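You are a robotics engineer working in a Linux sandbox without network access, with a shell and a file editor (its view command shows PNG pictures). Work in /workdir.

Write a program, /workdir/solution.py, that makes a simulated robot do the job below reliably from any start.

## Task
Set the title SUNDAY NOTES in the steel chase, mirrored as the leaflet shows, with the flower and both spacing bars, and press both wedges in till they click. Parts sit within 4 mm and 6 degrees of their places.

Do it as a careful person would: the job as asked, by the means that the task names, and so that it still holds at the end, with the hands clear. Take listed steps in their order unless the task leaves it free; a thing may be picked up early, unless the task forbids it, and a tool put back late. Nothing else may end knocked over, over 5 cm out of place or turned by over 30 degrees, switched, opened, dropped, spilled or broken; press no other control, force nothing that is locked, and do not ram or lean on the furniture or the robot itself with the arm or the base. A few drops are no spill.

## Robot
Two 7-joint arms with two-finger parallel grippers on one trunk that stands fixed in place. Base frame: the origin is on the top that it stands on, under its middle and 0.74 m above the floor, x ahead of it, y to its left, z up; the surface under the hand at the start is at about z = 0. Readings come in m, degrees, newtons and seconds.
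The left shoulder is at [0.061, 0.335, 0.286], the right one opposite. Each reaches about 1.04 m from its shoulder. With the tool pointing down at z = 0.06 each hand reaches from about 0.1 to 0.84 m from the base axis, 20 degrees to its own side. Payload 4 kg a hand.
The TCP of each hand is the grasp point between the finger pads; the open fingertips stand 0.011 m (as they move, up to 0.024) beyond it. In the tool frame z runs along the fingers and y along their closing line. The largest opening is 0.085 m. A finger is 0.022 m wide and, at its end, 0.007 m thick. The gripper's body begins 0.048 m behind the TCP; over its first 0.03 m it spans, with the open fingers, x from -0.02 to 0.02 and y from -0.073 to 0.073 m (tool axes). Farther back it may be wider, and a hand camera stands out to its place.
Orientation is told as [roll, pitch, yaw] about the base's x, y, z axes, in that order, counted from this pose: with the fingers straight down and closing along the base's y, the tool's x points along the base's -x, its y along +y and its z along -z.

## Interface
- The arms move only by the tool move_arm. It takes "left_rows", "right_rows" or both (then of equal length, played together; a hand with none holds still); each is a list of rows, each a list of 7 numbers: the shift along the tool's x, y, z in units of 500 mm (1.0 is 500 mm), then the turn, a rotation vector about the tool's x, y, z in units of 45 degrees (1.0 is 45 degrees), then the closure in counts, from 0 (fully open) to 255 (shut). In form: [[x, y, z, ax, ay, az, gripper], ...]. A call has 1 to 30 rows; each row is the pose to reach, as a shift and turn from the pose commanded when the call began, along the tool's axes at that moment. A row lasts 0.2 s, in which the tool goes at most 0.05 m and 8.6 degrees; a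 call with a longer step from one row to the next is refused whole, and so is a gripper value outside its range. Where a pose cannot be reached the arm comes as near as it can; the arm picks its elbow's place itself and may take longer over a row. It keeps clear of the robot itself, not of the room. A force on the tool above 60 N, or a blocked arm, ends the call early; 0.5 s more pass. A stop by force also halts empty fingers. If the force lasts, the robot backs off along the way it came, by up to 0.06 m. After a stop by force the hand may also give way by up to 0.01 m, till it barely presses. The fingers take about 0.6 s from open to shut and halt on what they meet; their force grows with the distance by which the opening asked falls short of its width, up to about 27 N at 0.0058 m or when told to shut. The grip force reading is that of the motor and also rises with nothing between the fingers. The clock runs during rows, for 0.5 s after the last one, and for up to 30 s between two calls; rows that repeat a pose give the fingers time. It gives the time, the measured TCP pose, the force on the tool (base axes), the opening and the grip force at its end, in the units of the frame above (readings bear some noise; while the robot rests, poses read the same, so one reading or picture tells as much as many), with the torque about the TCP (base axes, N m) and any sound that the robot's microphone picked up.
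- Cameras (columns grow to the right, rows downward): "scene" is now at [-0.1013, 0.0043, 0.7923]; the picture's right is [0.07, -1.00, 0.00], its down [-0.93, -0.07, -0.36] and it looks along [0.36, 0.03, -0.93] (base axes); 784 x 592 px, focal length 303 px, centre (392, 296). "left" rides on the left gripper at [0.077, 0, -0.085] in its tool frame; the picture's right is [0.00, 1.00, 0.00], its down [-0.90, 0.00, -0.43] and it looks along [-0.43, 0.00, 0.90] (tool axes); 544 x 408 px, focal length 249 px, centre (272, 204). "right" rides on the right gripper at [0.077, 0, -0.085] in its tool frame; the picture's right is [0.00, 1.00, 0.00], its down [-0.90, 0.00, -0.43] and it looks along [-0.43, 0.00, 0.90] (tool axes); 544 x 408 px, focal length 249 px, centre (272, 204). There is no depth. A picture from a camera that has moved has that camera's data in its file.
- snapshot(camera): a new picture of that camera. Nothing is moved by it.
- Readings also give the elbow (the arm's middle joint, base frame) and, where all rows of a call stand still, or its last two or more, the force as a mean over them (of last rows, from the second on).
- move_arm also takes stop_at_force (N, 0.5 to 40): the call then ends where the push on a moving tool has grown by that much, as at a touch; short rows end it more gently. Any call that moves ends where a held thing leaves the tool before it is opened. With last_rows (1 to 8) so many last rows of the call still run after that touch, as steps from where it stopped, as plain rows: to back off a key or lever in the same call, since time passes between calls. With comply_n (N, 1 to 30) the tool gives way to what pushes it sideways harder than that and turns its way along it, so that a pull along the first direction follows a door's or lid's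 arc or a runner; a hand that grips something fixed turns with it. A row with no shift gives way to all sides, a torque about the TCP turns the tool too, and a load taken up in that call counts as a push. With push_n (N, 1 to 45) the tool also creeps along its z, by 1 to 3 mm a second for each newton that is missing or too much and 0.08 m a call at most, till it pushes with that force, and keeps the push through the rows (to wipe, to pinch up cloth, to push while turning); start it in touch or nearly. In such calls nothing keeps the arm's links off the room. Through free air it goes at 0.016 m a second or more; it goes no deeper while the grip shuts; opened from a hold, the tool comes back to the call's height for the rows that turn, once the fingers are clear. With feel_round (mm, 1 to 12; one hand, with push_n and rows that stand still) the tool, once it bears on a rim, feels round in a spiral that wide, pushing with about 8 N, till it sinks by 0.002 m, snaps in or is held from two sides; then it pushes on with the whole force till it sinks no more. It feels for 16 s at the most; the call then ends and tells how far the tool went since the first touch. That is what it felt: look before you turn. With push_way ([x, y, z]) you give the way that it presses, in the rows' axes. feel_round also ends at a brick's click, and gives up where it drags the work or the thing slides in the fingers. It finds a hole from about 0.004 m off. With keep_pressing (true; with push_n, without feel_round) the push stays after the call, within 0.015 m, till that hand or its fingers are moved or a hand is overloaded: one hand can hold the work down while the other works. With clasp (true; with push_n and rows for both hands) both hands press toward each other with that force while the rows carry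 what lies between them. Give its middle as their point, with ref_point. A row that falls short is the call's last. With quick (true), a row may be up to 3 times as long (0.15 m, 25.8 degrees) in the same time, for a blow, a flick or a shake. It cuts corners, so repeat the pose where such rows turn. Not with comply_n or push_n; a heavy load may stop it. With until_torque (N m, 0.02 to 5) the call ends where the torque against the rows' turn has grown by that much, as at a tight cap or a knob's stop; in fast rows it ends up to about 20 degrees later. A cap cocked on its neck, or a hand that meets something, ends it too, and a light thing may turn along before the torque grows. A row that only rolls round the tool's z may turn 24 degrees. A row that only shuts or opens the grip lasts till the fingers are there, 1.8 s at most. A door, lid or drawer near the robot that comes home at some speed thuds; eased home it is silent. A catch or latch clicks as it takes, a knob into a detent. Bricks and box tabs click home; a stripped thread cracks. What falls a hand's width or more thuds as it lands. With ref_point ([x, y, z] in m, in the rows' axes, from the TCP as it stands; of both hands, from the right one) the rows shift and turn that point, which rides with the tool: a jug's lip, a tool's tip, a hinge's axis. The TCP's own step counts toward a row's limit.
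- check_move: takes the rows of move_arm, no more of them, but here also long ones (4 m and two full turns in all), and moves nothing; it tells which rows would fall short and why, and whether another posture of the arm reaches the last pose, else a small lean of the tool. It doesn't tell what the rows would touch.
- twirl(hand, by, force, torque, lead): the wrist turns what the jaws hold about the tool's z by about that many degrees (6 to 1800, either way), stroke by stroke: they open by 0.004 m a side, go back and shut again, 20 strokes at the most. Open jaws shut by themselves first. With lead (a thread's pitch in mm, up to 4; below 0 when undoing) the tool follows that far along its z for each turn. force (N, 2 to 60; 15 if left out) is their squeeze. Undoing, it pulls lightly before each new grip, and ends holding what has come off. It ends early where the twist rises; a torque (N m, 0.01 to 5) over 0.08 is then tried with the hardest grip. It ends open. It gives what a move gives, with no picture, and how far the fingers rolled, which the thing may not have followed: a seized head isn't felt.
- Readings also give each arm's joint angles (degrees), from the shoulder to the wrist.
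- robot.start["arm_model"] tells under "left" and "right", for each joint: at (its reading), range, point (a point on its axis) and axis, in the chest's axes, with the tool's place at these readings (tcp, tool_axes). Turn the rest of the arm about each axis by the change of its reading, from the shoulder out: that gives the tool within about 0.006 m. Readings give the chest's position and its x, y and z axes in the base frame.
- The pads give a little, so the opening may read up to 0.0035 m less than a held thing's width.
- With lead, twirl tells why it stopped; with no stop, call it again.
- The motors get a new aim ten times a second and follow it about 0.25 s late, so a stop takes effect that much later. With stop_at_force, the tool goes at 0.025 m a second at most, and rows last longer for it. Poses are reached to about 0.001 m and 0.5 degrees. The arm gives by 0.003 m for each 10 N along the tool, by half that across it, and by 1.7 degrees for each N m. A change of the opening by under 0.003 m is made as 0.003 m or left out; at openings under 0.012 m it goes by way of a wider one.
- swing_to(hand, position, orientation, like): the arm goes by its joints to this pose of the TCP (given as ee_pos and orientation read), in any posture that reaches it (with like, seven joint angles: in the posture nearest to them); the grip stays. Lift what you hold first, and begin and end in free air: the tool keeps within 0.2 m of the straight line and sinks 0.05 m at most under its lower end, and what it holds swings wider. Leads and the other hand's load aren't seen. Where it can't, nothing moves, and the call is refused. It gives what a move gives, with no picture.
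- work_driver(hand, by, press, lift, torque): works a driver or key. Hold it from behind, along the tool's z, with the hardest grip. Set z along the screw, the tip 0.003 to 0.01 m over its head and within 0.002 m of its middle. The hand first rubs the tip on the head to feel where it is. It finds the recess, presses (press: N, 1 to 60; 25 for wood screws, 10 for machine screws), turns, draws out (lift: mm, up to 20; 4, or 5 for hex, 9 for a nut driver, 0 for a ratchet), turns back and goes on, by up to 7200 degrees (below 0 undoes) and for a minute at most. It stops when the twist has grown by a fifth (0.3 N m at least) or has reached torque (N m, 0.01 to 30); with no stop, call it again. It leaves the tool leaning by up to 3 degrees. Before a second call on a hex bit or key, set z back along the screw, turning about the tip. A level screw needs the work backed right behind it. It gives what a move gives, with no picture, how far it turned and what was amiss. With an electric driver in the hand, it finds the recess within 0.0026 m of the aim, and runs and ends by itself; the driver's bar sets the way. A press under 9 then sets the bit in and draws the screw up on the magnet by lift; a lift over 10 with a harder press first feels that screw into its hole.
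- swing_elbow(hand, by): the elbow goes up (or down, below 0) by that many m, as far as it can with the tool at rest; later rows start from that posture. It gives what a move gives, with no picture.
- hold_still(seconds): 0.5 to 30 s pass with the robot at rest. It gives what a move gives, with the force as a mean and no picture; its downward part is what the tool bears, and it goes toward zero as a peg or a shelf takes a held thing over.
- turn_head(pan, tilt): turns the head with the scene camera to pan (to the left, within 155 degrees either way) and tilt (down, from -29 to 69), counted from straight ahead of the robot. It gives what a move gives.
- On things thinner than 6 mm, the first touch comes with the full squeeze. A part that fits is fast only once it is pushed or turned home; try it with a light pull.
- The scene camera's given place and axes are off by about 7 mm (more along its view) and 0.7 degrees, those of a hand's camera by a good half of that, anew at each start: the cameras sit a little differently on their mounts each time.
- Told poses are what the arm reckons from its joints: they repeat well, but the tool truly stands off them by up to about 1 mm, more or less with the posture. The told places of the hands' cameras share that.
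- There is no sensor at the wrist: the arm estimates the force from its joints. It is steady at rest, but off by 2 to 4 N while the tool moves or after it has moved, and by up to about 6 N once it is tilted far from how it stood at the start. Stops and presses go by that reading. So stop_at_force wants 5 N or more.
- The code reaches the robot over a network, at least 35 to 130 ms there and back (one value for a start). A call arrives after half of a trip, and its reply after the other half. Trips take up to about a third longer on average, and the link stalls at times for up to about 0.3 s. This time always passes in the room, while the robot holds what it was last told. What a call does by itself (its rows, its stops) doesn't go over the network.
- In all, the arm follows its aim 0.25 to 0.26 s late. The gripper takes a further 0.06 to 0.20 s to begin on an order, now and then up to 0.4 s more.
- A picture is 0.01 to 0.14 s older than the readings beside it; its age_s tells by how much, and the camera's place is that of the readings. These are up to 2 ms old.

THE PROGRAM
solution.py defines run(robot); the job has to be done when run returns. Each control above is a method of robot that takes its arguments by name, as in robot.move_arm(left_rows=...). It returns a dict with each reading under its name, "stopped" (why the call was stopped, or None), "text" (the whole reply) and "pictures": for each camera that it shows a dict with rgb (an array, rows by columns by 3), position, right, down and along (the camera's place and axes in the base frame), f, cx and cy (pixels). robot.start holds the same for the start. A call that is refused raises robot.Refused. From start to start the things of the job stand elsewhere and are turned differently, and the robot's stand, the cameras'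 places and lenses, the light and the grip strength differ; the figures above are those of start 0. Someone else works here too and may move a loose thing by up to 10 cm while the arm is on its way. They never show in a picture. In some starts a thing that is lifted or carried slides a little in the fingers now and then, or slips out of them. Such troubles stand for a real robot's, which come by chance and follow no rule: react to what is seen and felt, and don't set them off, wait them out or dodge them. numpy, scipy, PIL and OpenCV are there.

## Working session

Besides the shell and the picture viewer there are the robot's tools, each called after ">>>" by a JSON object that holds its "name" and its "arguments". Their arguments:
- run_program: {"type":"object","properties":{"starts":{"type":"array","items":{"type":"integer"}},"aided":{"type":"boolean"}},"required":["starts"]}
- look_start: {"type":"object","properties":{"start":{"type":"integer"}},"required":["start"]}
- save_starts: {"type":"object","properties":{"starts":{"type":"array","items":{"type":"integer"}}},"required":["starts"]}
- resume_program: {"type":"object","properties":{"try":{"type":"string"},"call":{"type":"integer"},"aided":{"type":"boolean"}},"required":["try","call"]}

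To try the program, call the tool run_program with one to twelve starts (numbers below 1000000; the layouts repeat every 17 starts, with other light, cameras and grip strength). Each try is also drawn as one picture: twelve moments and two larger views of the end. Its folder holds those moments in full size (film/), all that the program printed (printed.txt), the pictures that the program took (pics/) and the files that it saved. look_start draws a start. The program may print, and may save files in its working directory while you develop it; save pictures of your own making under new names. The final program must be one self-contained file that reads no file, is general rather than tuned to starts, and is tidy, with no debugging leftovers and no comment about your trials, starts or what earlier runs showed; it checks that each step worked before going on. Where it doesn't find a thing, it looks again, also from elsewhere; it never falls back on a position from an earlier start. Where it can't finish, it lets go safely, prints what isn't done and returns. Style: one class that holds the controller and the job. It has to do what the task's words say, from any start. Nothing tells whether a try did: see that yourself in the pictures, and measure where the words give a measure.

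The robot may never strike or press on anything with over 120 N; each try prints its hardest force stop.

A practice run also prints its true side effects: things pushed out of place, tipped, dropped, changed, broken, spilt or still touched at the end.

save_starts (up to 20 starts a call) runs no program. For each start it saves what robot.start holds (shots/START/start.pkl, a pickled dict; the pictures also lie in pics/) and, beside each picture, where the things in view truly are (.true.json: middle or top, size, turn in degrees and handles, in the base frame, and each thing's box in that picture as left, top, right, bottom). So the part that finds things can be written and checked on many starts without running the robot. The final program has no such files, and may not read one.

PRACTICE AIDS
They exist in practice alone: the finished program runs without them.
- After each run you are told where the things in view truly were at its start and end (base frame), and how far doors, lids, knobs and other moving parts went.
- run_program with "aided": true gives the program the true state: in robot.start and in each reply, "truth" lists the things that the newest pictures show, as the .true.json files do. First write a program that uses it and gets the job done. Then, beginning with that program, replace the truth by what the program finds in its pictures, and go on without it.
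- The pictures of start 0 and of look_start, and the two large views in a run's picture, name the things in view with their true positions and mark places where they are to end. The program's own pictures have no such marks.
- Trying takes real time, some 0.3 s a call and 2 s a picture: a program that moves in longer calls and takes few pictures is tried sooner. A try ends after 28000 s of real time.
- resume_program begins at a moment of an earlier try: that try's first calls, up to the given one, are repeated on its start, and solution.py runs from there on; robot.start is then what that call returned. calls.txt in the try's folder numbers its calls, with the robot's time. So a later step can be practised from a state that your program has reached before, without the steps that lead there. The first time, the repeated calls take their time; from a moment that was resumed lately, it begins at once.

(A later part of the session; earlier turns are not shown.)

>>> {"name": "run_program", "arguments": {"starts": [3009,3010,3011,3012,3013,3014,3015,3016,3017,3018,3019,3020]}}

```text
start 3009: the program ran to its end; ended at 711 s after 520 calls; force stops 0; side effects: none; picture: runs/059_start3009/film.png
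truly, at the start (base frame, m): letter s block middle [0.333, -0.353, 0.009], turned 76.0 degrees; letter u block middle [0.505, 0.194, 0.012], turned -69.0 degrees; letter n block middle [0.365, -0.081, 0.012], turned -123.0 degrees; letter d block middle [0.448, 0.206, 0.012], turned 96.0 degrees; letter a block middle [0.17, 0.143, 0.012], turned -103.0 degrees; letter y block middle [0.49, -0.057, 0.012], turned -158.0 degrees; spacing bar middle [0.291, 0.188, 0.007], turned -163.0 degrees; letter n block middle [0.512, 0.429, 0.012], turned 119.0 degrees; letter o block middle [0.115, -0.162, 0.012], turned 104.0 degrees; letter t block middle [0.336, -0.196, 0.017], turned 7.0 degrees; letter e block middle [0.468, 0.356, 0.012], turned 88.0 degrees; letter s block middle [0.331, 0.351, 0.017], turned -56.0 degrees; flower block middle [0.256, -0.306, 0.017], turned 19.0 degrees; spacing bar middle [0.474, -0.215, 0.007], turned 132.0 degrees; locking wedge middle [0.188, 0.016, 0.009], turned -130.0 degrees; locking wedge middle [0.517, 0.294, 0.009], turned 154.0 degrees
truly, at the end (base frame, m): letter s block middle [0.29, 0.073, 0.016], turned -90.0 degrees; letter u block middle [0.34, 0.003, 0.016], turned -90.0 degrees; letter n block middle [0.34, 0.027, 0.016], turned -90.0 degrees; letter d block middle [0.34, 0.051, 0.016], turned -90.0 degrees; letter a block middle [0.34, 0.073, 0.016], turned -90.0 degrees; letter y block middle [0.34, 0.096, 0.016], turned -90.0 degrees; spacing bar middle [0.315, 0.05, 0.011], turned -90.0 degrees; letter n block middle [0.29, -0.015, 0.016], turned -90.0 degrees; letter o block middle [0.29, 0.009, 0.016], turned 90.0 degrees; letter t block middle [0.29, 0.032, 0.016], turned -90.0 degrees; letter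 e block middle [0.29, 0.053, 0.016], turned -90.0 degrees; letter s block middle [0.34, -0.018, 0.016], turned -90.0 degrees; flower block middle [0.29, 0.095, 0.016], turned 90.0 degrees; spacing bar middle [0.264, 0.05, 0.011], turned 90.0 degrees; locking wedge middle [0.339, 0.118, 0.021], turned -90.0 degrees; locking wedge middle [0.289, 0.118, 0.021], turned 90.0 degrees
The title is set, and both wedges have clicked.

start 3010: the program ran to its end; ended at 684 s after 493 calls; force stops 0; side effects: none; picture: runs/059_start3010/film.png
truly, at the start (base frame, m): letter s block middle [0.264, -0.196, 0.012], turned 20.0 degrees; letter u block middle [0.225, 0.17, 0.012], turned -74.0 degrees; letter n block middle [0.144, -0.181, 0.012], turned -118.0 degrees; letter d block middle [0.534, 0.401, 0.012], turned 100.0 degrees; letter a block middle [0.398, 0.183, 0.012], turned 122.0 degrees; letter y block middle [0.274, -0.288, 0.012], turned -33.0 degrees; spacing bar middle [0.462, 0.304, 0.007], turned -133.0 degrees; letter n block middle [0.149, 0.01, 0.012], turned 65.0 degrees; letter o block middle [0.312, -0.077, 0.014], turned 30.0 degrees; letter t block middle [0.436, 0.067, 0.012], turned 9.0 degrees; letter e block middle [0.325, 0.446, 0.014], turned -144.0 degrees; letter s block middle [0.152, 0.244, 0.012], turned -128.0 degrees; flower block middle [0.309, -0.353, 0.012], turned -7.0 degrees; spacing bar middle [0.45, -0.049, 0.007], turned 128.0 degrees; locking wedge middle [0.41, 0.126, 0.009], turned -76.0 degrees; locking wedge middle [0.488, 0.145, 0.009], turned 40.0 degrees
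truly, at the end (base frame, m): letter s block middle [0.29, 0.073, 0.016], turned 90.0 degrees; letter u block middle [0.34, 0.003, 0.016], turned -90.0 degrees; letter n block middle [0.29, -0.015, 0.016], turned -90.0 degrees; letter d block middle [0.34, 0.05, 0.016], turned -90.0 degrees; letter a block middle [0.34, 0.073, 0.016], turned -90.0 degrees; letter y block middle [0.34, 0.096, 0.016], turned -90.0 degrees; spacing bar middle [0.315, 0.05, 0.011], turned -90.0 degrees; letter n block middle [0.34, 0.027, 0.016], turned -90.0 degrees; letter o block middle [0.29, 0.009, 0.016], turned 90.0 degrees; letter t block middle [0.29, 0.032, 0.016], turned -90.0 degrees; letter e block middle [0.29, 0.053, 0.016], turned -90.0 degrees; letter s block middle [0.34, -0.018, 0.016], turned 90.0 degrees; flower block middle [0.29, 0.095, 0.016], turned 90.0 degrees; spacing bar middle [0.264, 0.05, 0.011], turned 90.0 degrees; locking wedge middle [0.339, 0.118, 0.021], turned -90.0 degrees; locking wedge middle [0.289, 0.118, 0.021], turned 89.0 degrees
Trouble: the D is not in the left hand
The title is set, and both wedges have clicked.

start 3011: the program ran to its end; ended at 899 s after 602 calls; force stops 0; side effects: none; picture: runs/059_start3011/film.png
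truly, at the start (base frame, m): letter s block middle [0.214, 0.122, 0.017], turned -32.0 degrees; letter n block middle [0.33, -0.041, 0.017], turned -145.0 degrees; letter d block middle [0.237, 0.453, 0.015], turned -126.0 degrees; letter a block middle [0.361, 0.558, 0.017], turned -109.0 degrees; letter y block middle [0.067, 0.133, 0.012], turned -114.0 degrees; spacing bar middle [0.017, 0.625, 0.007], turned -102.0 degrees; letter n block middle [0.431, 0.582, 0.012], turned -97.0 degrees; letter o block middle [0.185, -0.021, 0.017], turned 95.0 degrees; letter t block middle [0.321, 0.14, 0.015], turned 167.0 degrees; letter e block middle [0.44, 0.36, 0.012], turned -94.0 degrees; flower block middle [0.275, -0.177, 0.012], turned 25.0 degrees; spacing bar middle [0.392, 0.077, 0.007], turned -102.0 degrees; locking wedge middle [0.38, 0.264, 0.009], turned 47.0 degrees; locking wedge middle [0.108, 0.224, 0.009], turned 127.0 degrees; leaflet middle [0.593, 0.358, 0.133], turned -93.0 degrees; type board middle [0.289, 0.558, 0.003], turned -98.0 degrees
truly, at the end (base frame, m): letter s block middle [0.29, 0.232, 0.016], turned -90.0 degrees; letter u block middle [0.29, 0.253, 0.016], turned -90.0 degrees; letter n block middle [0.239, 0.235, 0.016], turned -90.0 degrees; letter d block middle [0.29, 0.301, 0.016], turned -90.0 degrees; letter a block middle [0.29, 0.323, 0.016], turned -90.0 degrees; letter y block middle [0.29, 0.347, 0.016], turned -90.0 degrees; spacing bar middle [0.265, 0.3, 0.011], turned -90.0 degrees; letter n block middle [0.29, 0.277, 0.016], turned -90.0 degrees; letter o block middle [0.24, 0.259, 0.016], turned 90.0 degrees; letter t block middle [0.24, 0.282, 0.016], turned -90.0 degrees; letter e block middle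 [0.24, 0.303, 0.016], turned -90.0 degrees; letter s block middle [0.24, 0.323, 0.016], turned -90.0 degrees; flower block middle [0.24, 0.345, 0.016], turned -90.0 degrees; spacing bar middle [0.214, 0.3, 0.011], turned 90.0 degrees; locking wedge middle [0.289, 0.368, 0.021], turned -90.0 degrees; locking wedge middle [0.239, 0.368, 0.021], turned -90.0 degrees
Trouble: stopped in row 6 (right hand): the held thing left the tool; the commanded pose is now the measured one
The title is set, and both wedges have clicked.

start 3012: the program ran to its end; ended at 785 s after 558 calls; force stops 0; side effects: none; picture: runs/059_start3012/film.png
truly, at the start (base frame, m): letter s block middle [0.5, -0.325, 0.012], turned -124.0 degrees; letter u block middle [0.168, 0.219, 0.015], turned 79.0 degrees; letter d block middle [0.171, 0.114, 0.012], turned -81.0 degrees; letter a block middle [0.341, 0.07, 0.012], turned 69.0 degrees; letter y block middle [0.289, -0.232, 0.017], turned -58.0 degrees; spacing bar middle [0.454, 0.316, 0.007], turned 61.0 degrees; letter n block middle [0.459, -0.005, 0.012], turned -130.0 degrees; letter o block middle [0.464, -0.445, 0.012], turned -134.0 degrees; letter t block middle [0.327, -0.009, 0.016], turned -25.0 degrees; letter e block middle [0.416, 0.054, 0.012], turned 50.0 degrees; letter s block middle [0.494, 0.189, 0.012], turned 41.0 degrees; flower block middle [0.394, -0.401, 0.015], turned 99.0 degrees; spacing bar middle [0.459, -0.142, 0.007], turned -58.0 degrees; locking wedge middle [0.442, 0.115, 0.009], turned 79.0 degrees; locking wedge middle [0.198, -0.211, 0.009], turned -103.0 degrees; leaflet middle [0.641, -0.077, 0.133], turned -86.0 degrees
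truly, at the end (base frame, m): letter s block middle [0.29, -0.027, 0.016], turned -90.0 degrees; letter u block middle [0.34, -0.096, 0.016], turned -90.0 degrees; letter n block middle [0.29, -0.115, 0.016], turned -90.0 degrees; letter d block middle [0.34, -0.049, 0.016], turned -90.0 degrees; letter a block middle [0.34, -0.027, 0.016], turned -90.0 degrees; letter y block middle [0.34, -0.003, 0.016], turned -90.0 degrees; spacing bar middle [0.264, -0.05, 0.011], turned -90.0 degrees; letter n block middle [0.34, -0.072, 0.016], turned -90.0 degrees; letter o block middle [0.29, -0.091, 0.016], turned -90.0 degrees; letter t block middle [0.29, -0.068, 0.016], turned -90.0 degrees; letter e block middle [0.29, -0.047, 0.016], turned -90.0 degrees; letter s block middle [0.34, -0.117, 0.016], turned 90.0 degrees; flower block middle [0.29, -0.004, 0.016], turned 90.0 degrees; spacing bar middle [0.315, -0.05, 0.011], turned -90.0 degrees; locking wedge middle [0.289, 0.018, 0.021], turned 90.0 degrees; locking wedge middle [0.339, 0.018, 0.021], turned -90.0 degrees
Trouble: stopped in row 6 (left hand): the held thing left the tool; the commanded pose is now the measured one
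The title is set, and both wedges have clicked.

start 3013: the program ran to its end; ended at 693 s after 503 calls; force stops 0; side effects: none; picture: runs/059_start3013/film.png
truly, at the start (base frame, m): letter s block middle [0.04, 0.109, 0.012], turned 32.0 degrees; letter u block middle [0.552, -0.065, 0.012], turned -77.0 degrees; letter n block middle [0.204, 0.02, 0.017], turned -73.0 degrees; letter d block middle [0.912, 0.028, 0.014], turned -61.0 degrees; letter a block middle [0.728, -0.07, 0.012], turned -80.0 degrees; letter y block middle [0.186, -0.068, 0.012], turned 46.0 degrees; spacing bar middle [0.658, 0.248, 0.007], turned 170.0 degrees; letter n block middle [0.813, 0.024, 0.017], turned -166.0 degrees; letter o block middle [0.361, -0.12, 0.012], turned 91.0 degrees; letter t block middle [0.545, -0.147, 0.012], turned 17.0 degrees; letter e block middle [0.745, 0.094, 0.017], turned -132.0 degrees; letter s block middle [0.87, -0.111, 0.012], turned -97.0 degrees; flower block middle [0.106, 0.025, 0.015], turned 114.0 degrees; spacing bar middle [0.359, -0.066, 0.007], turned 5.0 degrees; locking wedge middle [0.198, -0.131, 0.009], turned -134.0 degrees; locking wedge middle [0.616, 0.166, 0.009], turned -36.0 degrees
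truly, at the end (base frame, m): letter s block middle [0.432, 0.01, 0.016], turned 0.0 degrees; letter u block middle [0.453, 0.01, 0.016], turned -180.0 degrees; letter n block middle [0.477, 0.01, 0.016], turned -180.0 degrees; letter d block middle [0.5, 0.01, 0.016], turned -180.0 degrees; letter a block middle [0.522, 0.01, 0.016], turned -180.0 degrees; letter y block middle [0.546, 0.01, 0.016], turned -180.0 degrees; spacing bar middle [0.5, 0.086, 0.011], turned -180.0 degrees; letter n block middle [0.435, 0.06, 0.016], turned -180.0 degrees; letter o block middle [0.459, 0.06, 0.016], turned -180.0 degrees; letter t block middle [0.482, 0.06, 0.016], turned -180.0 degrees; letter e block middle [0.503, 0.06, 0.016], turned -180.0 degrees; letter s block middle [0.523, 0.06, 0.016], turned 0.0 degrees; flower block middle [0.545, 0.061, 0.016], turned 0.0 degrees; spacing bar middle [0.5, 0.035, 0.011], turned 0.0 degrees; locking wedge middle [0.568, 0.061, 0.021], turned -180.0 degrees; locking wedge middle [0.568, 0.011, 0.021], turned 0.0 degrees
The title is set, and both wedges have clicked.

start 3014: the program ran to its end; ended at 868 s after 623 calls; force stops 0; side effects: none; picture: runs/059_start3014/film.png
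truly, at the start (base frame, m): letter s block middle [0.304, -0.089, 0.012], turned -135.0 degrees; letter u block middle [0.911, -0.065, 0.012], turned 60.0 degrees; letter n block middle [0.578, 0.047, 0.016], turned 98.0 degrees; letter d block middle [0.709, 0.169, 0.012], turned -137.0 degrees; letter a block middle [0.646, 0.162, 0.012], turned 92.0 degrees; letter y block middle [0.503, -0.093, 0.012], turned 108.0 degrees; spacing bar middle [0.907, -0.127, 0.007], turned -174.0 degrees; letter n block middle [0.727, 0.292, 0.012], turned -43.0 degrees; letter o block middle [0.451, -0.08, 0.012], turned -161.0 degrees; letter t block middle [0.436, 0.236, 0.012], turned 148.0 degrees; letter e block middle [0.893, 0.021, 0.017], turned 109.0 degrees; letter s block middle [1.016, 0.064, 0.012], turned 89.0 degrees; flower block middle [0.248, 0.12, 0.017], turned 37.0 degrees; spacing bar middle [0.163, -0.073, 0.007], turned 58.0 degrees; locking wedge middle [0.366, -0.143, 0.009], turned 128.0 degrees; locking wedge middle [0.65, -0.083, 0.009], turned 99.0 degrees
truly, at the end (base frame, m): letter s block middle [0.532, 0.01, 0.016], turned 180.0 degrees; letter u block middle [0.553, 0.01, 0.016], turned 180.0 degrees; letter n block middle [0.577, 0.01, 0.016], turned 180.0 degrees; letter d block middle [0.601, 0.01, 0.016], turned 180.0 degrees; letter a block middle [0.623, 0.01, 0.016], turned 180.0 degrees; letter y block middle [0.647, 0.01, 0.016], turned 180.0 degrees; spacing bar middle [0.6, 0.035, 0.011], turned 0.0 degrees; letter n block middle [0.535, 0.06, 0.016], turned 180.0 degrees; letter o block middle [0.559, 0.06, 0.016], turned 180.0 degrees; letter t block middle [0.582, 0.06, 0.016], turned -180.0 degrees; letter e block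 middle [0.603, 0.06, 0.016], turned 180.0 degrees; letter s block middle [0.622, 0.06, 0.016], turned 0.0 degrees; flower block middle [0.645, 0.06, 0.016], turned 0.0 degrees; spacing bar middle [0.6, 0.086, 0.011], turned 180.0 degrees; locking wedge middle [0.668, 0.061, 0.021], turned 180.0 degrees; locking wedge middle [0.668, 0.011, 0.021], turned 180.0 degrees
Trouble: stopped in row 4 (left hand): the held thing left the tool; the commanded pose is now the measured one
The title is set, and both wedges have clicked.

start 3015: the program ran to its end; ended at 953 s after 645 calls; force stops 0; side effects: none; picture: runs/059_start3015/film.png
truly, at the start (base frame, m): letter s block middle [0.137, 0.055, 0.012], turned -140.0 degrees; letter u block middle [0.194, 0.253, 0.012], turned 152.0 degrees; letter n block middle [0.169, -0.21, 0.012], turned -96.0 degrees; letter y block middle [0.579, -0.15, 0.012], turned 9.0 degrees; spacing bar middle [0.521, 0.447, 0.007], turned -129.0 degrees; letter n block middle [0.262, 0.358, 0.017], turned 108.0 degrees; letter o block middle [0.318, -0.135, 0.017], turned -45.0 degrees; letter t block middle [0.136, 0.123, 0.012], turned 155.0 degrees; letter e block middle [0.299, 0.159, 0.016], turned 113.0 degrees; letter s block middle [0.186, 0.317, 0.012], turned 63.0 degrees; flower block middle [0.152, -0.125, 0.012], turned -64.0 degrees; spacing bar middle [0.433, -0.255, 0.007], turned -114.0 degrees; locking wedge middle [0.429, 0.101, 0.009], turned -176.0 degrees; locking wedge middle [0.405, 0.212, 0.009], turned 96.0 degrees; type board middle [0.305, 0.425, 0.003], turned -90.0 degrees; leaflet middle [0.609, 0.115, 0.133], turned -103.0 degrees
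truly, at the end (base frame, m): letter s block middle [0.29, 0.172, 0.016], turned 90.0 degrees; letter u block middle [0.34, 0.103, 0.016], turned -90.0 degrees; letter n block middle [0.29, 0.085, 0.016], turned -90.0 degrees; letter d block middle [0.34, 0.151, 0.016], turned -90.0 degrees; letter a block middle [0.34, 0.173, 0.016], turned -90.0 degrees; letter y block middle [0.34, 0.197, 0.016], turned -90.0 degrees; spacing bar middle [0.315, 0.15, 0.011], turned -90.0 degrees; letter n block middle [0.34, 0.127, 0.016], turned -90.0 degrees; letter o block middle [0.29, 0.109, 0.016], turned -90.0 degrees; letter t block middle [0.29, 0.132, 0.016], turned -90.0 degrees; letter e block middle [0.29, 0.153, 0.016], turned -90.0 degrees; letter s block middle [0.34, 0.082, 0.016], turned -90.0 degrees; flower block middle [0.29, 0.195, 0.016], turned -90.0 degrees; spacing bar middle [0.264, 0.15, 0.011], turned -90.0 degrees; locking wedge middle [0.289, 0.218, 0.021], turned 90.0 degrees; locking wedge middle [0.339, 0.218, 0.021], turned 90.0 degrees
The title is set, and both wedges have clicked.

start 3016: the program ran to its end; ended at 794 s after 574 calls; force stops 0; side effects: none; picture: runs/059_start3016/film.png
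truly, at the start (base frame, m): letter s block middle [0.215, -0.091, 0.012], turned 85.0 degrees; letter u block middle [0.484, -0.053, 0.012], turned -82.0 degrees; letter n block middle [0.038, 0.13, 0.012], turned 36.0 degrees; letter d block middle [0.712, 0.233, 0.012], turned 7.0 degrees; letter a block middle [0.944, 0.031, 0.012], turned 152.0 degrees; letter y block middle [0.221, -0.143, 0.012], turned -95.0 degrees; spacing bar middle [0.843, -0.178, 0.007], turned -61.0 degrees; letter n block middle [0.668, -0.085, 0.015], turned -148.0 degrees; letter o block middle [0.101, -0.071, 0.012], turned -64.0 degrees; letter t block middle [0.537, 0.022, 0.016], turned 37.0 degrees; letter e block middle [0.719, 0.083, 0.017], turned 111.0 degrees; letter s block middle [0.776, 0.046, 0.017], turned 112.0 degrees; flower block middle [0.252, 0.207, 0.012], turned -111.0 degrees; spacing bar middle [0.374, -0.067, 0.007], turned 72.0 degrees; locking wedge middle [0.567, -0.097, 0.009], turned -56.0 degrees; locking wedge middle [0.471, 0.21, 0.009], turned 122.0 degrees
truly, at the end (base frame, m): letter s block middle [0.432, 0.01, 0.016], turned 0.0 degrees; letter u block middle [0.453, 0.01, 0.016], turned -180.0 degrees; letter n block middle [0.436, 0.06, 0.016], turned -180.0 degrees; letter d block middle [0.5, 0.01, 0.016], turned 180.0 degrees; letter a block middle [0.523, 0.01, 0.016], turned 180.0 degrees; letter y block middle [0.546, 0.01, 0.016], turned -180.0 degrees; spacing bar middle [0.5, 0.086, 0.011], turned -180.0 degrees; letter n block middle [0.477, 0.01, 0.016], turned -180.0 degrees; letter o block middle [0.459, 0.06, 0.016], turned -180.0 degrees; letter t block middle [0.482, 0.06, 0.016], turned -180.0 degrees; letter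 e block middle [0.503, 0.06, 0.016], turned -180.0 degrees; letter s block middle [0.523, 0.06, 0.016], turned 0.0 degrees; flower block middle [0.545, 0.061, 0.016], turned -180.0 degrees; spacing bar middle [0.5, 0.035, 0.011], turned 0.0 degrees; locking wedge middle [0.568, 0.011, 0.021], turned -1.0 degrees; locking wedge middle [0.568, 0.061, 0.021], turned 0.0 degrees
The title is set, and both wedges have clicked.

start 3017: the program ran to its end; ended at 835 s after 575 calls; force stops 0; side effects: none; picture: runs/059_start3017/film.png
truly, at the start (base frame, m): letter s block middle [0.164, -0.047, 0.012], turned 82.0 degrees; letter u block middle [0.429, 0.102, 0.012], turned 83.0 degrees; letter n block middle [0.25, 0.004, 0.016], turned -22.0 degrees; letter d block middle [0.223, 0.487, 0.015], turned -78.0 degrees; letter a block middle [0.325, 0.176, 0.012], turned -96.0 degrees; letter y block middle [0.464, -0.068, 0.012], turned -25.0 degrees; spacing bar middle [0.526, 0.368, 0.007], turned 125.0 degrees; letter n block middle [0.313, 0.278, 0.015], turned -136.0 degrees; letter o block middle [0.403, -0.106, 0.012], turned 42.0 degrees; letter t block middle [0.387, -0.049, 0.012], turned -28.0 degrees; letter e block middle [0.423, 0.173, 0.012], turned -133.0 degrees; letter s block middle [0.161, 0.325, 0.015], turned 168.0 degrees; flower block middle [0.101, -0.115, 0.012], turned -137.0 degrees; spacing bar middle [0.449, -0.256, 0.007], turned 114.0 degrees; locking wedge middle [0.371, 0.038, 0.009], turned 18.0 degrees; locking wedge middle [0.104, 0.065, 0.009], turned 41.0 degrees
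truly, at the end (base frame, m): letter s block middle [0.29, -0.018, 0.016], turned 90.0 degrees; letter u block middle [0.29, 0.003, 0.016], turned -90.0 degrees; letter n block middle [0.29, 0.027, 0.016], turned -90.0 degrees; letter d block middle [0.29, 0.051, 0.016], turned -90.0 degrees; letter a block middle [0.29, 0.073, 0.016], turned -90.0 degrees; letter y block middle [0.29, 0.097, 0.016], turned -90.0 degrees; spacing bar middle [0.214, 0.05, 0.011], turned 90.0 degrees; letter n block middle [0.24, -0.015, 0.016], turned -90.0 degrees; letter o block middle [0.24, 0.009, 0.016], turned 90.0 degrees; letter t block middle [0.24, 0.032, 0.016], turned -90.0 degrees; letter e block middle [0.24, 0.053, 0.016], turned -90.0 degrees; letter s block middle [0.24, 0.072, 0.016], turned -90.0 degrees; flower block middle [0.24, 0.095, 0.016], turned -90.0 degrees; spacing bar middle [0.265, 0.05, 0.011], turned -90.0 degrees; locking wedge middle [0.289, 0.118, 0.021], turned 90.0 degrees; locking wedge middle [0.239, 0.118, 0.021], turned 90.0 degrees
Trouble: the arm fell short
Trouble: the arm fell short
The title is set, and both wedges have clicked.

start 3018: the program ran to its end; ended at 748 s after 549 calls; force stops 0; side effects: none; picture: runs/059_start3018/film.png
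truly, at the start (base frame, m): letter s block middle [0.238, -0.361, 0.017], turned 5.0 degrees; letter u block middle [0.305, -0.041, 0.016], turned 49.0 degrees; letter n block middle [0.229, -0.189, 0.012], turned -111.0 degrees; letter d block middle [0.196, 0.051, 0.012], turned -126.0 degrees; letter a block middle [0.297, 0.156, 0.017], turned 99.0 degrees; letter y block middle [0.445, -0.19, 0.012], turned 90.0 degrees; spacing bar middle [0.239, 0.366, 0.007], turned -167.0 degrees; letter n block middle [0.476, 0.257, 0.012], turned -86.0 degrees; letter o block middle [0.496, -0.052, 0.012], turned 13.0 degrees; letter t block middle [0.408, -0.09, 0.012], turned -4.0 degrees; letter e block middle [0.44, -0.031, 0.012], turned -126.0 degrees; letter s block middle [0.176, -0.106, 0.012], turned -13.0 degrees; flower block middle [0.497, -0.231, 0.012], turned -59.0 degrees; spacing bar middle [0.539, -0.33, 0.007], turned 135.0 degrees; locking wedge middle [0.114, 0.0, 0.009], turned 26.0 degrees; locking wedge middle [0.452, 0.078, 0.009], turned 179.0 degrees
truly, at the end (base frame, m): letter s block middle [0.29, -0.027, 0.016], turned -90.0 degrees; letter u block middle [0.34, -0.096, 0.016], turned -90.0 degrees; letter n block middle [0.34, -0.072, 0.016], turned -90.0 degrees; letter d block middle [0.34, -0.049, 0.016], turned -90.0 degrees; letter a block middle [0.34, -0.026, 0.016], turned -90.0 degrees; letter y block middle [0.34, -0.003, 0.016], turned -90.0 degrees; spacing bar middle [0.264, -0.05, 0.011], turned 90.0 degrees; letter n block middle [0.29, -0.114, 0.016], turned -90.0 degrees; letter o block middle [0.29, -0.091, 0.016], turned -90.0 degrees; letter t block middle [0.29, -0.068, 0.016], turned -90.0 degrees; letter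 e block middle [0.29, -0.046, 0.016], turned -90.0 degrees; letter s block middle [0.34, -0.117, 0.016], turned 90.0 degrees; flower block middle [0.289, -0.004, 0.016], turned -90.0 degrees; spacing bar middle [0.315, -0.05, 0.011], turned 90.0 degrees; locking wedge middle [0.289, 0.018, 0.021], turned -90.0 degrees; locking wedge middle [0.339, 0.018, 0.021], turned 90.0 degrees
Trouble: the U is not in the right hand
The title is set, and both wedges have clicked.

start 3019: the program ran to its end; ended at 700 s after 503 calls; force stops 0; side effects: none; picture: runs/059_start3019/film.png
truly, at the start (base frame, m): letter s block middle [0.149, -0.142, 0.012], turned -26.0 degrees; letter u block middle [0.118, 0.257, 0.012], turned 32.0 degrees; letter n block middle [0.174, 0.077, 0.012], turned -7.0 degrees; letter d block middle [0.476, 0.138, 0.012], turned 57.0 degrees; letter a block middle [0.39, 0.379, 0.016], turned 138.0 degrees; letter y block middle [0.432, -0.136, 0.012], turned -82.0 degrees; spacing bar middle [0.416, 0.245, 0.007], turned -87.0 degrees; letter n block middle [0.423, 0.102, 0.012], turned 173.0 degrees; letter o block middle [0.294, -0.335, 0.017], turned -89.0 degrees; letter t block middle [0.5, -0.138, 0.012], turned -66.0 degrees; letter e block middle [0.32, 0.357, 0.017], turned 127.0 degrees; letter s block middle [0.354, -0.118, 0.012], turned 36.0 degrees; flower block middle [0.173, -0.015, 0.012], turned 84.0 degrees; spacing bar middle [0.522, -0.267, 0.007], turned 140.0 degrees; locking wedge middle [0.519, 0.277, 0.009], turned -144.0 degrees; locking wedge middle [0.443, 0.019, 0.009], turned -18.0 degrees
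truly, at the end (base frame, m): letter s block middle [0.289, 0.023, 0.016], turned 90.0 degrees; letter u block middle [0.34, -0.047, 0.016], turned -90.0 degrees; letter n block middle [0.34, -0.023, 0.016], turned -90.0 degrees; letter d block middle [0.34, 0.0, 0.016], turned -90.0 degrees; letter a block middle [0.34, 0.024, 0.016], turned -90.0 degrees; letter y block middle [0.34, 0.047, 0.016], turned -90.0 degrees; spacing bar middle [0.315, 0.0, 0.011], turned 90.0 degrees; letter n block middle [0.29, -0.065, 0.016], turned -90.0 degrees; letter o block middle [0.29, -0.041, 0.016], turned -90.0 degrees; letter t block middle [0.29, -0.018, 0.016], turned -90.0 degrees; letter e block middle [0.29, 0.004, 0.016], turned -90.0 degrees; letter s block middle [0.34, -0.068, 0.016], turned 90.0 degrees; flower block middle [0.289, 0.045, 0.016], turned 90.0 degrees; spacing bar middle [0.264, 0.0, 0.011], turned 90.0 degrees; locking wedge middle [0.289, 0.068, 0.021], turned 90.0 degrees; locking wedge middle [0.339, 0.068, 0.021], turned 90.0 degrees
The title is set, and both wedges have clicked.

start 3020: the program ran to its end; ended at 772 s after 555 calls; force stops 0; side effects: none; picture: runs/059_start3020/film.png
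truly, at the start (base frame, m): letter s block middle [0.479, -0.058, 0.012], turned 136.0 degrees; letter u block middle [0.083, 0.205, 0.012], turned -23.0 degrees; letter n block middle [0.026, -0.162, 0.012], turned -42.0 degrees; letter d block middle [0.306, 0.424, 0.017], turned 113.0 degrees; letter a block middle [0.213, 0.38, 0.017], turned 5.0 degrees; letter y block middle [0.189, -0.034, 0.017], turned 87.0 degrees; spacing bar middle [0.26, 0.291, 0.007], turned 178.0 degrees; letter n block middle [0.403, 0.503, 0.012], turned -47.0 degrees; letter o block middle [0.139, 0.025, 0.012], turned 28.0 degrees; letter t block middle [0.24, 0.11, 0.016], turned 167.0 degrees; letter s block middle [0.119, 0.141, 0.012], turned 104.0 degrees; flower block middle [0.403, -0.026, 0.012], turned 2.0 degrees; spacing bar middle [0.33, -0.304, 0.007], turned -9.0 degrees; locking wedge middle [0.385, -0.166, 0.009], turned 31.0 degrees; locking wedge middle [0.076, 0.089, 0.009], turned 9.0 degrees; type board middle [0.255, 0.425, 0.003], turned -90.0 degrees
truly, at the end (base frame, m): letter s block middle [0.29, 0.083, 0.016], turned 90.0 degrees; letter u block middle [0.29, 0.103, 0.016], turned -90.0 degrees; letter n block middle [0.24, 0.086, 0.016], turned -90.0 degrees; letter d block middle [0.29, 0.151, 0.016], turned -90.0 degrees; letter a block middle [0.29, 0.173, 0.016], turned -90.0 degrees; letter y block middle [0.29, 0.197, 0.016], turned -90.0 degrees; spacing bar middle [0.265, 0.15, 0.011], turned -90.0 degrees; letter n block middle [0.29, 0.127, 0.016], turned -90.0 degrees; letter o block middle [0.24, 0.109, 0.016], turned 90.0 degrees; letter t block middle [0.24, 0.132, 0.016], turned -90.0 degrees; letter e block middle [0.24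, 0.153, 0.016], turned -90.0 degrees; letter s block middle [0.24, 0.173, 0.016], turned 90.0 degrees; flower block middle [0.24, 0.196, 0.016], turned 90.0 degrees; spacing bar middle [0.214, 0.15, 0.011], turned 90.0 degrees; locking wedge middle [0.239, 0.218, 0.021], turned 90.0 degrees; locking wedge middle [0.289, 0.218, 0.021], turned -90.0 degrees
The title is set, and both wedges have clicked.
```

```bash
cd /workdir && cat dev/t60.py && python dev/t60.py 059 && ls runs/059_start3009 && cat src/a_headglyphs.py | cut -c1-140 | head -80
```

```text
import sys,glob,json,cv2,numpy as np
tiles=[]
for r in sorted(glob.glob(f'/workdir/runs/{sys.argv[1]}_*')):
    fs=sorted(f for f in glob.glob(r+'/pics/*.png')+glob.glob(r+'/pics/*.jpg') if 'scene' not in f)
    im=cv2.imread(fs[-1]); b,g,rr=[im[...,i].astype(float)+5 for i in range(3)]
    m=(np.log(b/rr)>0.35)&(b>40)
    n,lab,st,c=cv2.connectedComponentsWithStats(m.astype(np.uint8)); k=np.argsort(-st[1:,4])[:2]+1
    cx,cy=c[k].mean(0)
    t=cv2.getRectSubPix(im,(330,300),(float(cx),float(cy))); t=cv2.resize(t,(440,400),interpolation=cv2.INTER_CUBIC)
    t=np.clip(t*(120/np.median(t)),0,255).astype(np.uint8)
    cv2.putText(t,r.split('start')[-1],(5,22),0,0.8,(0,255,255),2); tiles.append(t)
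while len(tiles)%4: tiles.append(tiles[0]*0)
cv2.imwrite('/workdir/dev/m1.png',np.vstack([np.hstack(tiles[i:i+4]) for i in range(0,len(tiles),4)]))
calls.txt
film
film.png
pics
printed.txt
solution.py

# Outlines of the raised signs as seen from above, in tenths of a millimetre; holes follow after a slash.
OUTLINES = {
    'S': '4,132 -18,130 -45,117 -68,87 -79,86 -79,77 -79,38 -74,35 -29,35 -26,62 -9,76 11,75 21,64 24,52 16,38 -45,14 '
         '-60,-2 -70,-19 -76,-42 -75,-73 -63,-102 -44,-120 -24,-129 -4,-132 18,-130 45,-117 68,-87 79,-86 79,-77 '
         '79,-38 74,-35 29,-35 26,-62 9,-76 -11,-75 -21,-64 -24,-52 -16,-38 45,-14 60,2 70,19 76,42 75,73 63,102 '
         '44,120 24,129',
    'U': '-97,132 -101,126 -101,83 -83,80 -83,-35 -77,-66 -66,-91 -48,-114 -21,-130 12,-132 36,-123 59,-104 76,-69 '
         '83,-35 83,80 101,83 101,129 92,132 18,131 14,128 15,86 17,81 32,81 35,74 35,-40 27,-63 12,-73 -5,-76 -26,-66 '
         '-35,-40 -35,74 -32,81 -17,81 -15,86 -14,128 -18,131',
    'N': '109,130 68,131 43,130 -38,-23 -44,11 -44,80 -25,83 -25,126 -30,131 -108,131 -108,83 -93,79 -91,74 -91,-131 '
         '-44,-131 21,-9 39,20 43,14 43,-78 26,-82 26,-131 108,-131 108,-84 91,-81 91,79 109,83',
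    'D': '-27,124 -60,98 -76,74 -90,43 -96,-11 -83,-63 -62,-95 -41,-114 -19,-127 8,-132 90,-132 94,-128 94,-90 92,-82 '
         '81,-81 77,-77 76,15 77,79 94,83 94,128 90,132 7,132 / 12,80 23,78 29,69 29,-70 19,-82 -14,-71 -26,-60 '
         '-37,-40 -45,-8 -42,23 -30,57 -15,70',
    'A': '-28,131 -35,108 -84,-73 -88,-80 -101,-83 -102,-127 -98,-131 -19,-131 -20,-81 -39,-79 -32,-50 -29,-47 31,-47 '
         '39,-79 20,-81 19,-131 98,-131 102,-127 101,-83 88,-80 84,-73 30,126 27,131 / -3,53 6,48 14,25 17,0 -18,-1 '
         '-13,28',
    'Y': '-103,131 -103,83 -84,80 -25,-21 -25,-80 -49,-81 -49,-131 49,-131 49,-81 25,-80 25,-21 84,79 103,82 103,131 '
         '10,132 6,126 4,86 21,74 3,34 -3,33 -22,74 -4,86 -6,126 -10,132',
    'O': '-12,131 -30,126 -53,114 -81,82 -98,35 -101,-19 -90,-63 -70,-95 -50,-115 -30,-126 -12,-131 12,-131 30,-126 '
         '53,-114 81,-82 98,-35 101,19 90,63 70,95 50,115 30,126 12,131 / -3,77 14,74 31,63 46,39 53,10 51,-25 38,-53 '
         '22,-70 3,-77 -14,-74 -31,-63 -46,-39 -53,-10 -51,25 -38,53 -22,70',
    'T': '-99,131 -97,49 -48,49 -47,80 -31,80 -26,75 -24,-81 -47,-83 -47,-132 47,-132 47,-83 24,-81 26,75 31,80 47,80 '
         '48,49 97,49 99,131',
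    'E': '-85,132 -87,38 -38,38 -35,75 -33,77 5,79 14,74 14,28 -28,26 -28,-20 -25,-26 14,-27 14,-72 7,-79 -33,-77 '
         '-35,-75 -38,-38 -87,-38 -85,-132 84,-132 86,-126 86,-80 64,-78 64,78 85,80 87,132',
    '*': '-56,102 -66,94 -72,78 -65,36 -95,28 -110,18 -117,4 -114,-13 -98,-27 -65,-37 -72,-78 -66,-94 -56,-102 '
         '-42,-105 -26,-98 0,-74 26,-98 42,-105 56,-102 66,-94 72,-78 65,-36 95,-28 110,-18 117,-4 114,13 98,27 65,37 '
         '72,78 66,94 56,102 42,105 26,98 0,74 -26,98 -42,105',
}
```

View /workdir/dev/m1.png

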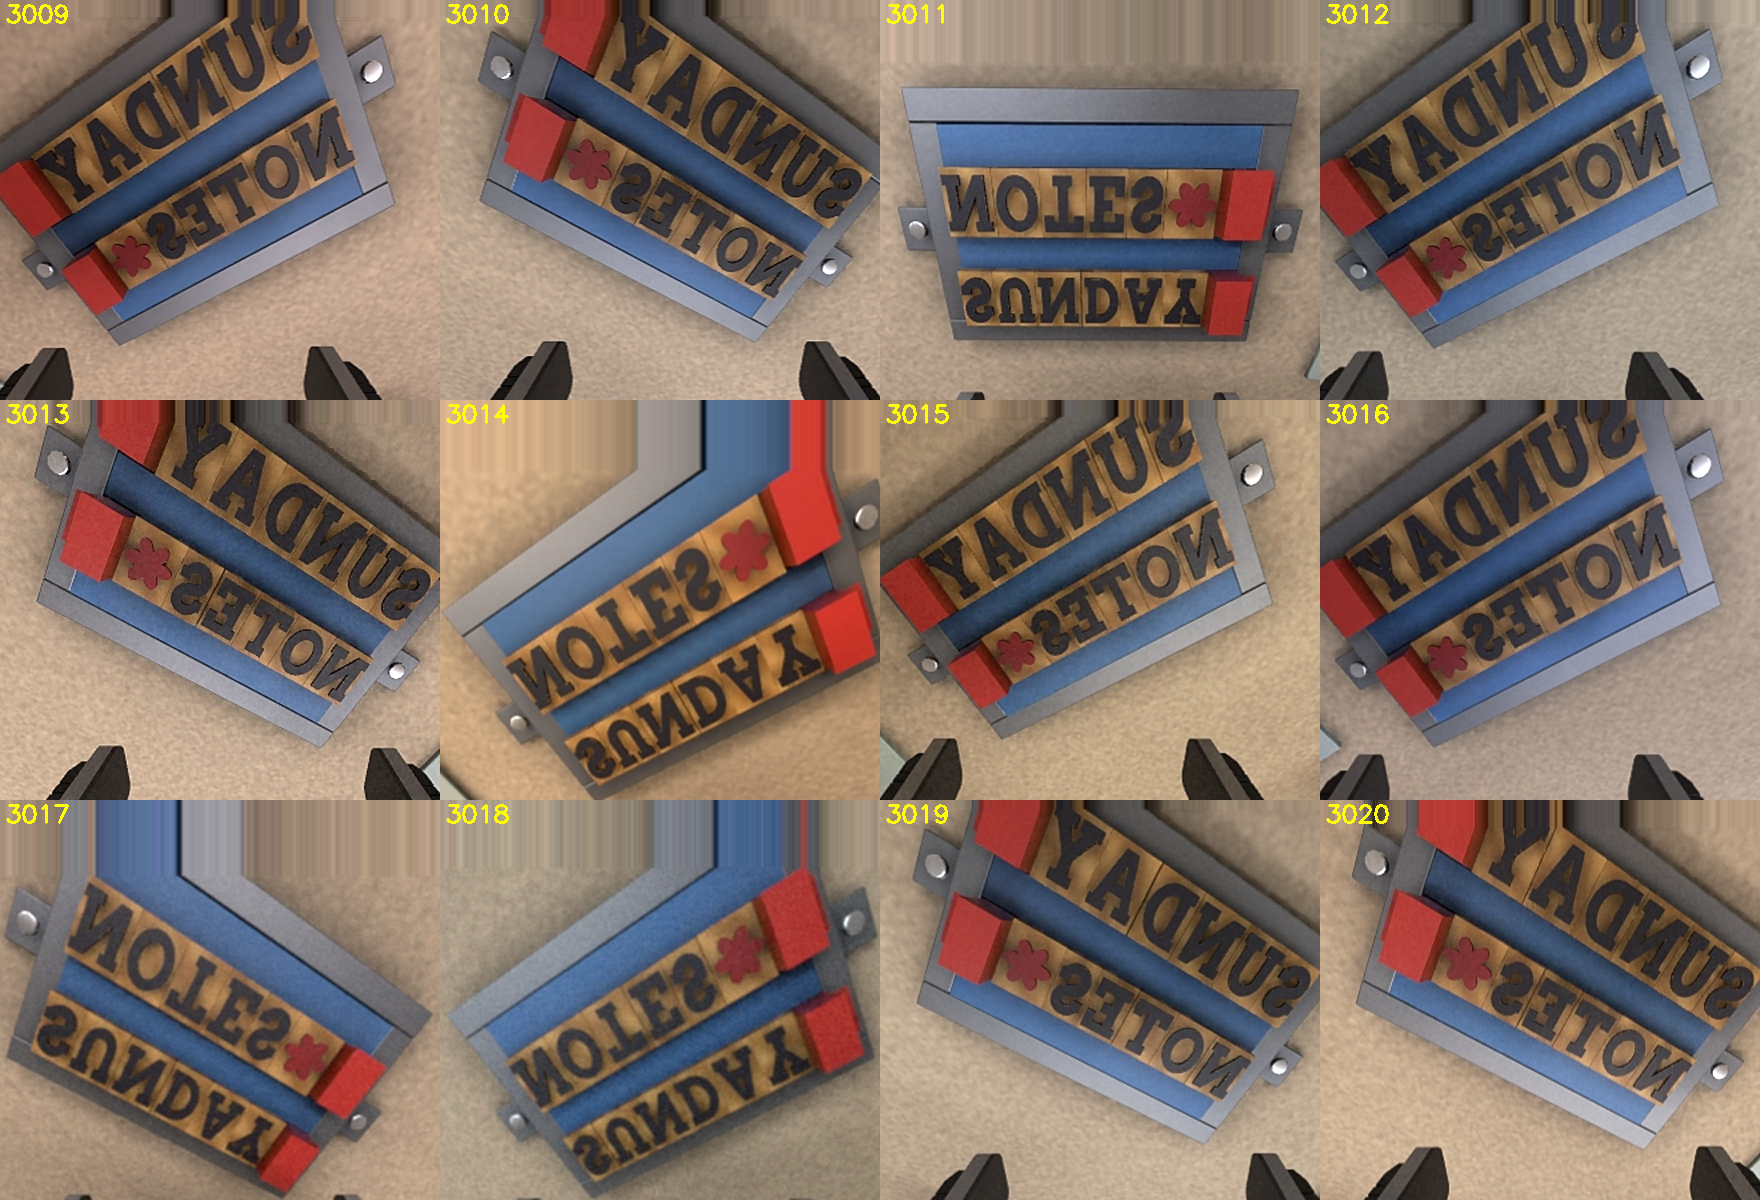

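```bash
cd /workdir && ls dev | head -150; ls dev/*.png dev/*.np* dev/*.pkl 2>/dev/null | head -60; grep -l -i "glyph" dev/*.py
```

```text
base.py
build.py
calls.py
chasefit.pkl
collect.py
cr.py
drops.py
e10.py
e11.py
e12.py
e13.py
e14.py
e15.py
e16.py
e17.py
e18.py
e19.py
e20.py
e22.py
e23.py
e24.py
e7.py
e8.py
e9.py
ed.py
fallback.py
final_candidate1.py
final_candidate2.py
fitchase.py
fitgrip.py
flipn.py
glyphimg.pkl
glyphs.py
glyphs2.py
grip.pkl
kin0.py
kin1.py
lib.py
logs.py
m1.png
m2.png
m3.png
mock.py
mock2.py
mock3.py
mockall.sh
mont.py
offl.py
pl.py
probe1.py
rel.py
replay.py
resume.py
scenes0.png
scenes1.png
scenes2.png
setviews.pkl
src_before_e21
src_before_e23
st.py
story.sh
sum.sh
t1.py
t10.py
t11.py
t12.py
t13.py
t14.py
t15.py
t16.py
t17.py
t18.py
t19.py
t2.py
t20.py
t21.py
t22.py
t23.py
t24.py
t25.py
t26.py
t27.py
t28.py
t29.py
t3.py
t30.py
t31.py
t32.py
t33.py
t4.py
t40.py
t41.py
t42.py
t43.py
t44.py
t45.py
t46.py
t47.py
t48.py
t49.py
t5.py
t50.py
t51.py
t52.py
t53.py
t54.py
t6.py
t60.py
t61.py
t62.py
t63.py
t64.py
t65.py
t66.py
t67.py
t68.py
t69.py
t7.py
t70.py
t71.py
t72.py
t73.py
t8.py
t9.py
top.py
trace.py
v2.py
v3.py
view.py
w1.py
wedgeviews.pkl
dev/chasefit.pkl
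dev/glyphimg.pkl
dev/grip.pkl
dev/m1.png
dev/m2.png
dev/m3.png
dev/scenes0.png
dev/scenes1.png
dev/scenes2.png
dev/setviews.pkl
dev/wedgeviews.pkl
dev/glyphs.py
dev/glyphs2.py
```

```bash
cd /workdir && sed -n 1,140p solution.py | cut -c1-130
```

```text
"""Sets SUNDAY NOTES in the chase, step by step as the leaflet shows, and locks it with both wedges.

Lengths are in metres, angles in degrees, poses are 4 x 4 matrices in the base frame. The chase's own frame lies on
the table under its middle: x points away from the red marks, y towards the leaflet. A part that sits in its place has
the same axes as the chase.
"""
from functools import cache, partial
from itertools import chain, islice, product
from types import SimpleNamespace as Record

import cv2
import numpy as np
from numpy.linalg import inv, norm
from scipy.ndimage import map_coordinates
from scipy.spatial.transform import Rotation

HANDS = ('left', 'right')

# The robot.
UPPER_ARM, FOREARM, WRIST_LENGTH, FINGER_LINK, FULL_OPENING = 0.4208, 0.3143, 0.3095, 0.0572, 0.0853
FINGER_WIDTH, ELBOW_RADIUS = 0.022, 0.062
# The elbow picks its own way: it is given this much room, and may stray so far for each degree that a joint turns.
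ELBOW_ROOM, ELBOW_DRIFT = 0.02, 0.0005
LIMIT_MARGIN = (8, 4, 8, 6, 8, 3, 9)
FINGERS_DOWN = np.diag([-1.0, 1.0, -1.0, 1.0])
CAMERA_MOUNT = np.array([[0, -0.90279, -0.43009, 0.077], [1, 0, 0, 0], [0, -0.43009, 0.90279, -0.085], [0, 0, 0, 1]])
# Edges of one half of the open gripper that its camera sees (tool frame).
GRIPPER_EDGES = 1e-3 * np.array([
    [(10.79, 42.61, 7.94), (10.79, 48.49, 8.05)], [(-6.43, 42.5, 10), (6.73, 42.5, 10.04)],
    [(-10.03, 42.5, -19.43), (-9.97, 42.5, 6.2)], [(7.89, 55.67, -10.02), (7.98, 55.69, -22.21)],
    [(11.29, 8.19, -49.4), (11.35, 14.27, -49.43)], [(10.89, 0.62, -51.12), (10.91, 6.58, -49.53)],
    [(14.13, 26, -53.46), (13.63, 31.92, -46.5)], [(8.08, 61.25, -32.36), (8.07, 65.98, -34.09)],
    [(12.05, 74.48, -39.44), (13.47, 72.44, -45.9)]])

# The chase, and the table that it is screwed to (chase frame).
POCKET, OUTSIDE, RIM, FLOOR = (0.0771, 0.05075), (0.0907, 0.0644), 0.016, 0.004
RED_MARKS = (((-0.0883, 0.0225), (-0.0801, 0.0467)), ((-0.0883, -0.0279), (-0.0801, -0.0037)))
TABLE = ((-0.72, -0.37), (0.73, 0.475))
LEAFLET_WIDTH, LEAFLET_LENGTH, LEAFLET_LEAN = 0.422, 0.308, 27

# Colours: mixes of the logarithms of red, green and blue, each relative to the table's colour.
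TONES = {'light': (0.3, 0.5, 0.2), 'dark': (-0.3, -0.5, -0.2), 'red': (1, -1, 0), 'wood': (1, 0, -1),
         'blue': (-1, 0, 1), 'navy': (-1.15, -0.25, 0.9), 'paper': (-1.5, 0.5, 2)}

# The parts; '*' is the flower.
ROWS = ('SUNDAY', 'NOTES*')
NAMES = {'*': 'flower', 'bar': 'spacing bar'}
REVERSIBLE = ('S', 'O', '*', 'bar', 'wedge', 'block')
WIDTHS = {'S': 19, 'U': 23, 'N': 25, 'D': 22, 'A': 23, 'Y': 23, 'O': 23, 'T': 22, 'E': 20, '*': 26}
HALF_SIZES = {kind: 0.0005 * np.array(size) for kind, size in
              [*((kind, (width, 32, 23)) for kind, width in WIDTHS.items()),
               ('block', (22.5, 32, 23)), ('bar', (153, 18, 14)), ('wedge', (18, 30, 34)), ('chase', (220, 170, 16))]}
RELIEF, CHAMFER = 0.0022, (0.003, 0.003, 0.008)

# The turns from standing face up to the ways in which a part whose sign does not show may rest.
RESTING_SIDES = {'block': (('y', 90), ('x', 90), ('x', 180)), 'bar': (('x', 0), ('x', 90)),
                 'wedge': (('y', 90), ('x', 90), ('x', 0), ('x', 180))}

# Parts are sought on a chart of the table; they are told apart from so many pixels a metre on.
CHART_CELL, CHART_HEIGHT, LEAST_SCALE, CLOSE_LOOK, ALL_ROUND = 0.002, 0.018, 700, 1050, 10000
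LEAST_AREA, FLOWER_AREA = {'block': 2.5e-4, 'wedge': 4e-4, 'bar': 5e-4}, 5.2e-4

# Handling.
BOARD, LOWEST_TIPS, BAR_GRIP = 0.005, 0.0062, 0.007
CARRY_HEIGHT, TIPPING = 0.046, 48
VIAS = ((0, 0, 0), (0, -0.13, 0), (-0.16, -0.04, 0), (0.18, -0.04, 0), (0.11, -0.12, 0), (-0.14, 0.05, 0))
MOST_STEPS, MOST_MISHAPS = 150, 20
PARKED = np.array([0, 5, 0, 62, 0, 110, 0])

# Outlines of the raised signs as seen from above, in tenths of a millimetre; holes follow after a slash.
OUTLINES = {
    'S': '4,132 -18,130 -45,117 -68,87 -79,86 -79,77 -79,38 -74,35 -29,35 -26,62 -9,76 11,75 21,64 24,52 16,38 -45,14 '
         '-60,-2 -70,-19 -76,-42 -75,-73 -63,-102 -44,-120 -24,-129 -4,-132 18,-130 45,-117 68,-87 79,-86 79,-77 '
         '79,-38 74,-35 29,-35 26,-62 9,-76 -11,-75 -21,-64 -24,-52 -16,-38 45,-14 60,2 70,19 76,42 75,73 63,102 '
         '44,120 24,129',
    'U': '-97,132 -101,126 -101,83 -83,80 -83,-35 -77,-66 -66,-91 -48,-114 -21,-130 12,-132 36,-123 59,-104 76,-69 '
         '83,-35 83,80 101,83 101,129 92,132 18,131 14,128 15,86 17,81 32,81 35,74 35,-40 27,-63 12,-73 -5,-76 -26,-66 '
         '-35,-40 -35,74 -32,81 -17,81 -15,86 -14,128 -18,131',
    'N': '109,130 68,131 43,130 -38,-23 -44,11 -44,80 -25,83 -25,126 -30,131 -108,131 -108,83 -93,79 -91,74 -91,-131 '
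         '-44,-131 21,-9 39,20 43,14 43,-78 26,-82 26,-131 108,-131 108,-84 91,-81 91,79 109,83',
    'D': '-27,124 -60,98 -76,74 -90,43 -96,-11 -83,-63 -62,-95 -41,-114 -19,-127 8,-132 90,-132 94,-128 94,-90 92,-82 '
         '81,-81 77,-77 76,15 77,79 94,83 94,128 90,132 7,132 / 12,80 23,78 29,69 29,-70 19,-82 -14,-71 -26,-60 '
         '-37,-40 -45,-8 -42,23 -30,57 -15,70',
    'A': '-28,131 -35,108 -84,-73 -88,-80 -101,-83 -102,-127 -98,-131 -19,-131 -20,-81 -39,-79 -32,-50 -29,-47 31,-47 '
         '39,-79 20,-81 19,-131 98,-131 102,-127 101,-83 88,-80 84,-73 30,126 27,131 / -3,53 6,48 14,25 17,0 -18,-1 '
         '-13,28',
    'Y': '-103,131 -103,83 -84,80 -25,-21 -25,-80 -49,-81 -49,-131 49,-131 49,-81 25,-80 25,-21 84,79 103,82 103,131 '
         '10,132 6,126 4,86 21,74 3,34 -3,33 -22,74 -4,86 -6,126 -10,132',
    'O': '-12,131 -30,126 -53,114 -81,82 -98,35 -101,-19 -90,-63 -70,-95 -50,-115 -30,-126 -12,-131 12,-131 30,-126 '
         '53,-114 81,-82 98,-35 101,19 90,63 70,95 50,115 30,126 12,131 / -3,77 14,74 31,63 46,39 53,10 51,-25 38,-53 '
         '22,-70 3,-77 -14,-74 -31,-63 -46,-39 -53,-10 -51,25 -38,53 -22,70',
    'T': '-99,131 -97,49 -48,49 -47,80 -31,80 -26,75 -24,-81 -47,-83 -47,-132 47,-132 47,-83 24,-81 26,75 31,80 47,80 '
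         '48,49 97,49 99,131',
    'E': '-85,132 -87,38 -38,38 -35,75 -33,77 5,79 14,74 14,28 -28,26 -28,-20 -25,-26 14,-27 14,-72 7,-79 -33,-77 '
         '-35,-75 -38,-38 -87,-38 -85,-132 84,-132 86,-126 86,-80 64,-78 64,78 85,80 87,132',
    '*': '-56,102 -66,94 -72,78 -65,36 -95,28 -110,18 -117,4 -114,-13 -98,-27 -65,-37 -72,-78 -66,-94 -56,-102 '
         '-42,-105 -26,-98 0,-74 26,-98 42,-105 56,-102 66,-94 72,-78 65,-36 95,-28 110,-18 117,-4 114,13 98,27 65,37 '
         '72,78 66,94 56,102 42,105 26,98 0,74 -26,98 -42,105',
}


# ---------------------------------------------------------------- geometry

def frame(rot=np.eye(3), at=(0.0, 0.0, 0.0)):
    """Poses as 4 x 4 matrices; both arguments may be stacks."""
    pose = np.zeros(np.broadcast_shapes(np.shape(rot)[:-2], np.shape(at)[:-1]) + (4, 4))
    pose[..., :3, :3], pose[..., :3, 3], pose[..., 3, 3] = rot, at, 1.0
    return pose


def shift(x=0.0, y=0.0, z=0.0):
    return frame(at=(x, y, z))


def nudge(step):
    """The pose given by a shift and a rotation vector."""
    rot = Rotation.from_rotvec(step[..., 3:].reshape(-1, 3)).as_matrix()
    return frame(rot.reshape(step.shape[:-1] + (3, 3)), step[..., :3])


def turn(axis, degrees):
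    return nudge(np.multiply.outer(np.radians(degrees), np.eye(6)[3 + 'xyz'.index(axis)]))


def offset(start, end):
    """Shift and rotation vector from one pose to another, in the axes of the first."""
    step = inv(start) @ end
    vector = Rotation.from_matrix(step[..., :3, :3].reshape(-1, 3, 3)).as_rotvec()
    return np.concatenate([step[..., :3, 3], vector.reshape(step.shape[:-2] + (3,))], -1)


def apart(first, second):
    """Distance (m) and angle (degrees) between two poses."""
    step = offset(first, second)
    return norm(step[..., :3], axis=-1), np.degrees(norm(step[..., 3:], axis=-1))


def near(first, second, distance, angle):
    return bool(np.all(np.less(apart(first, second), (distance, angle))))
```

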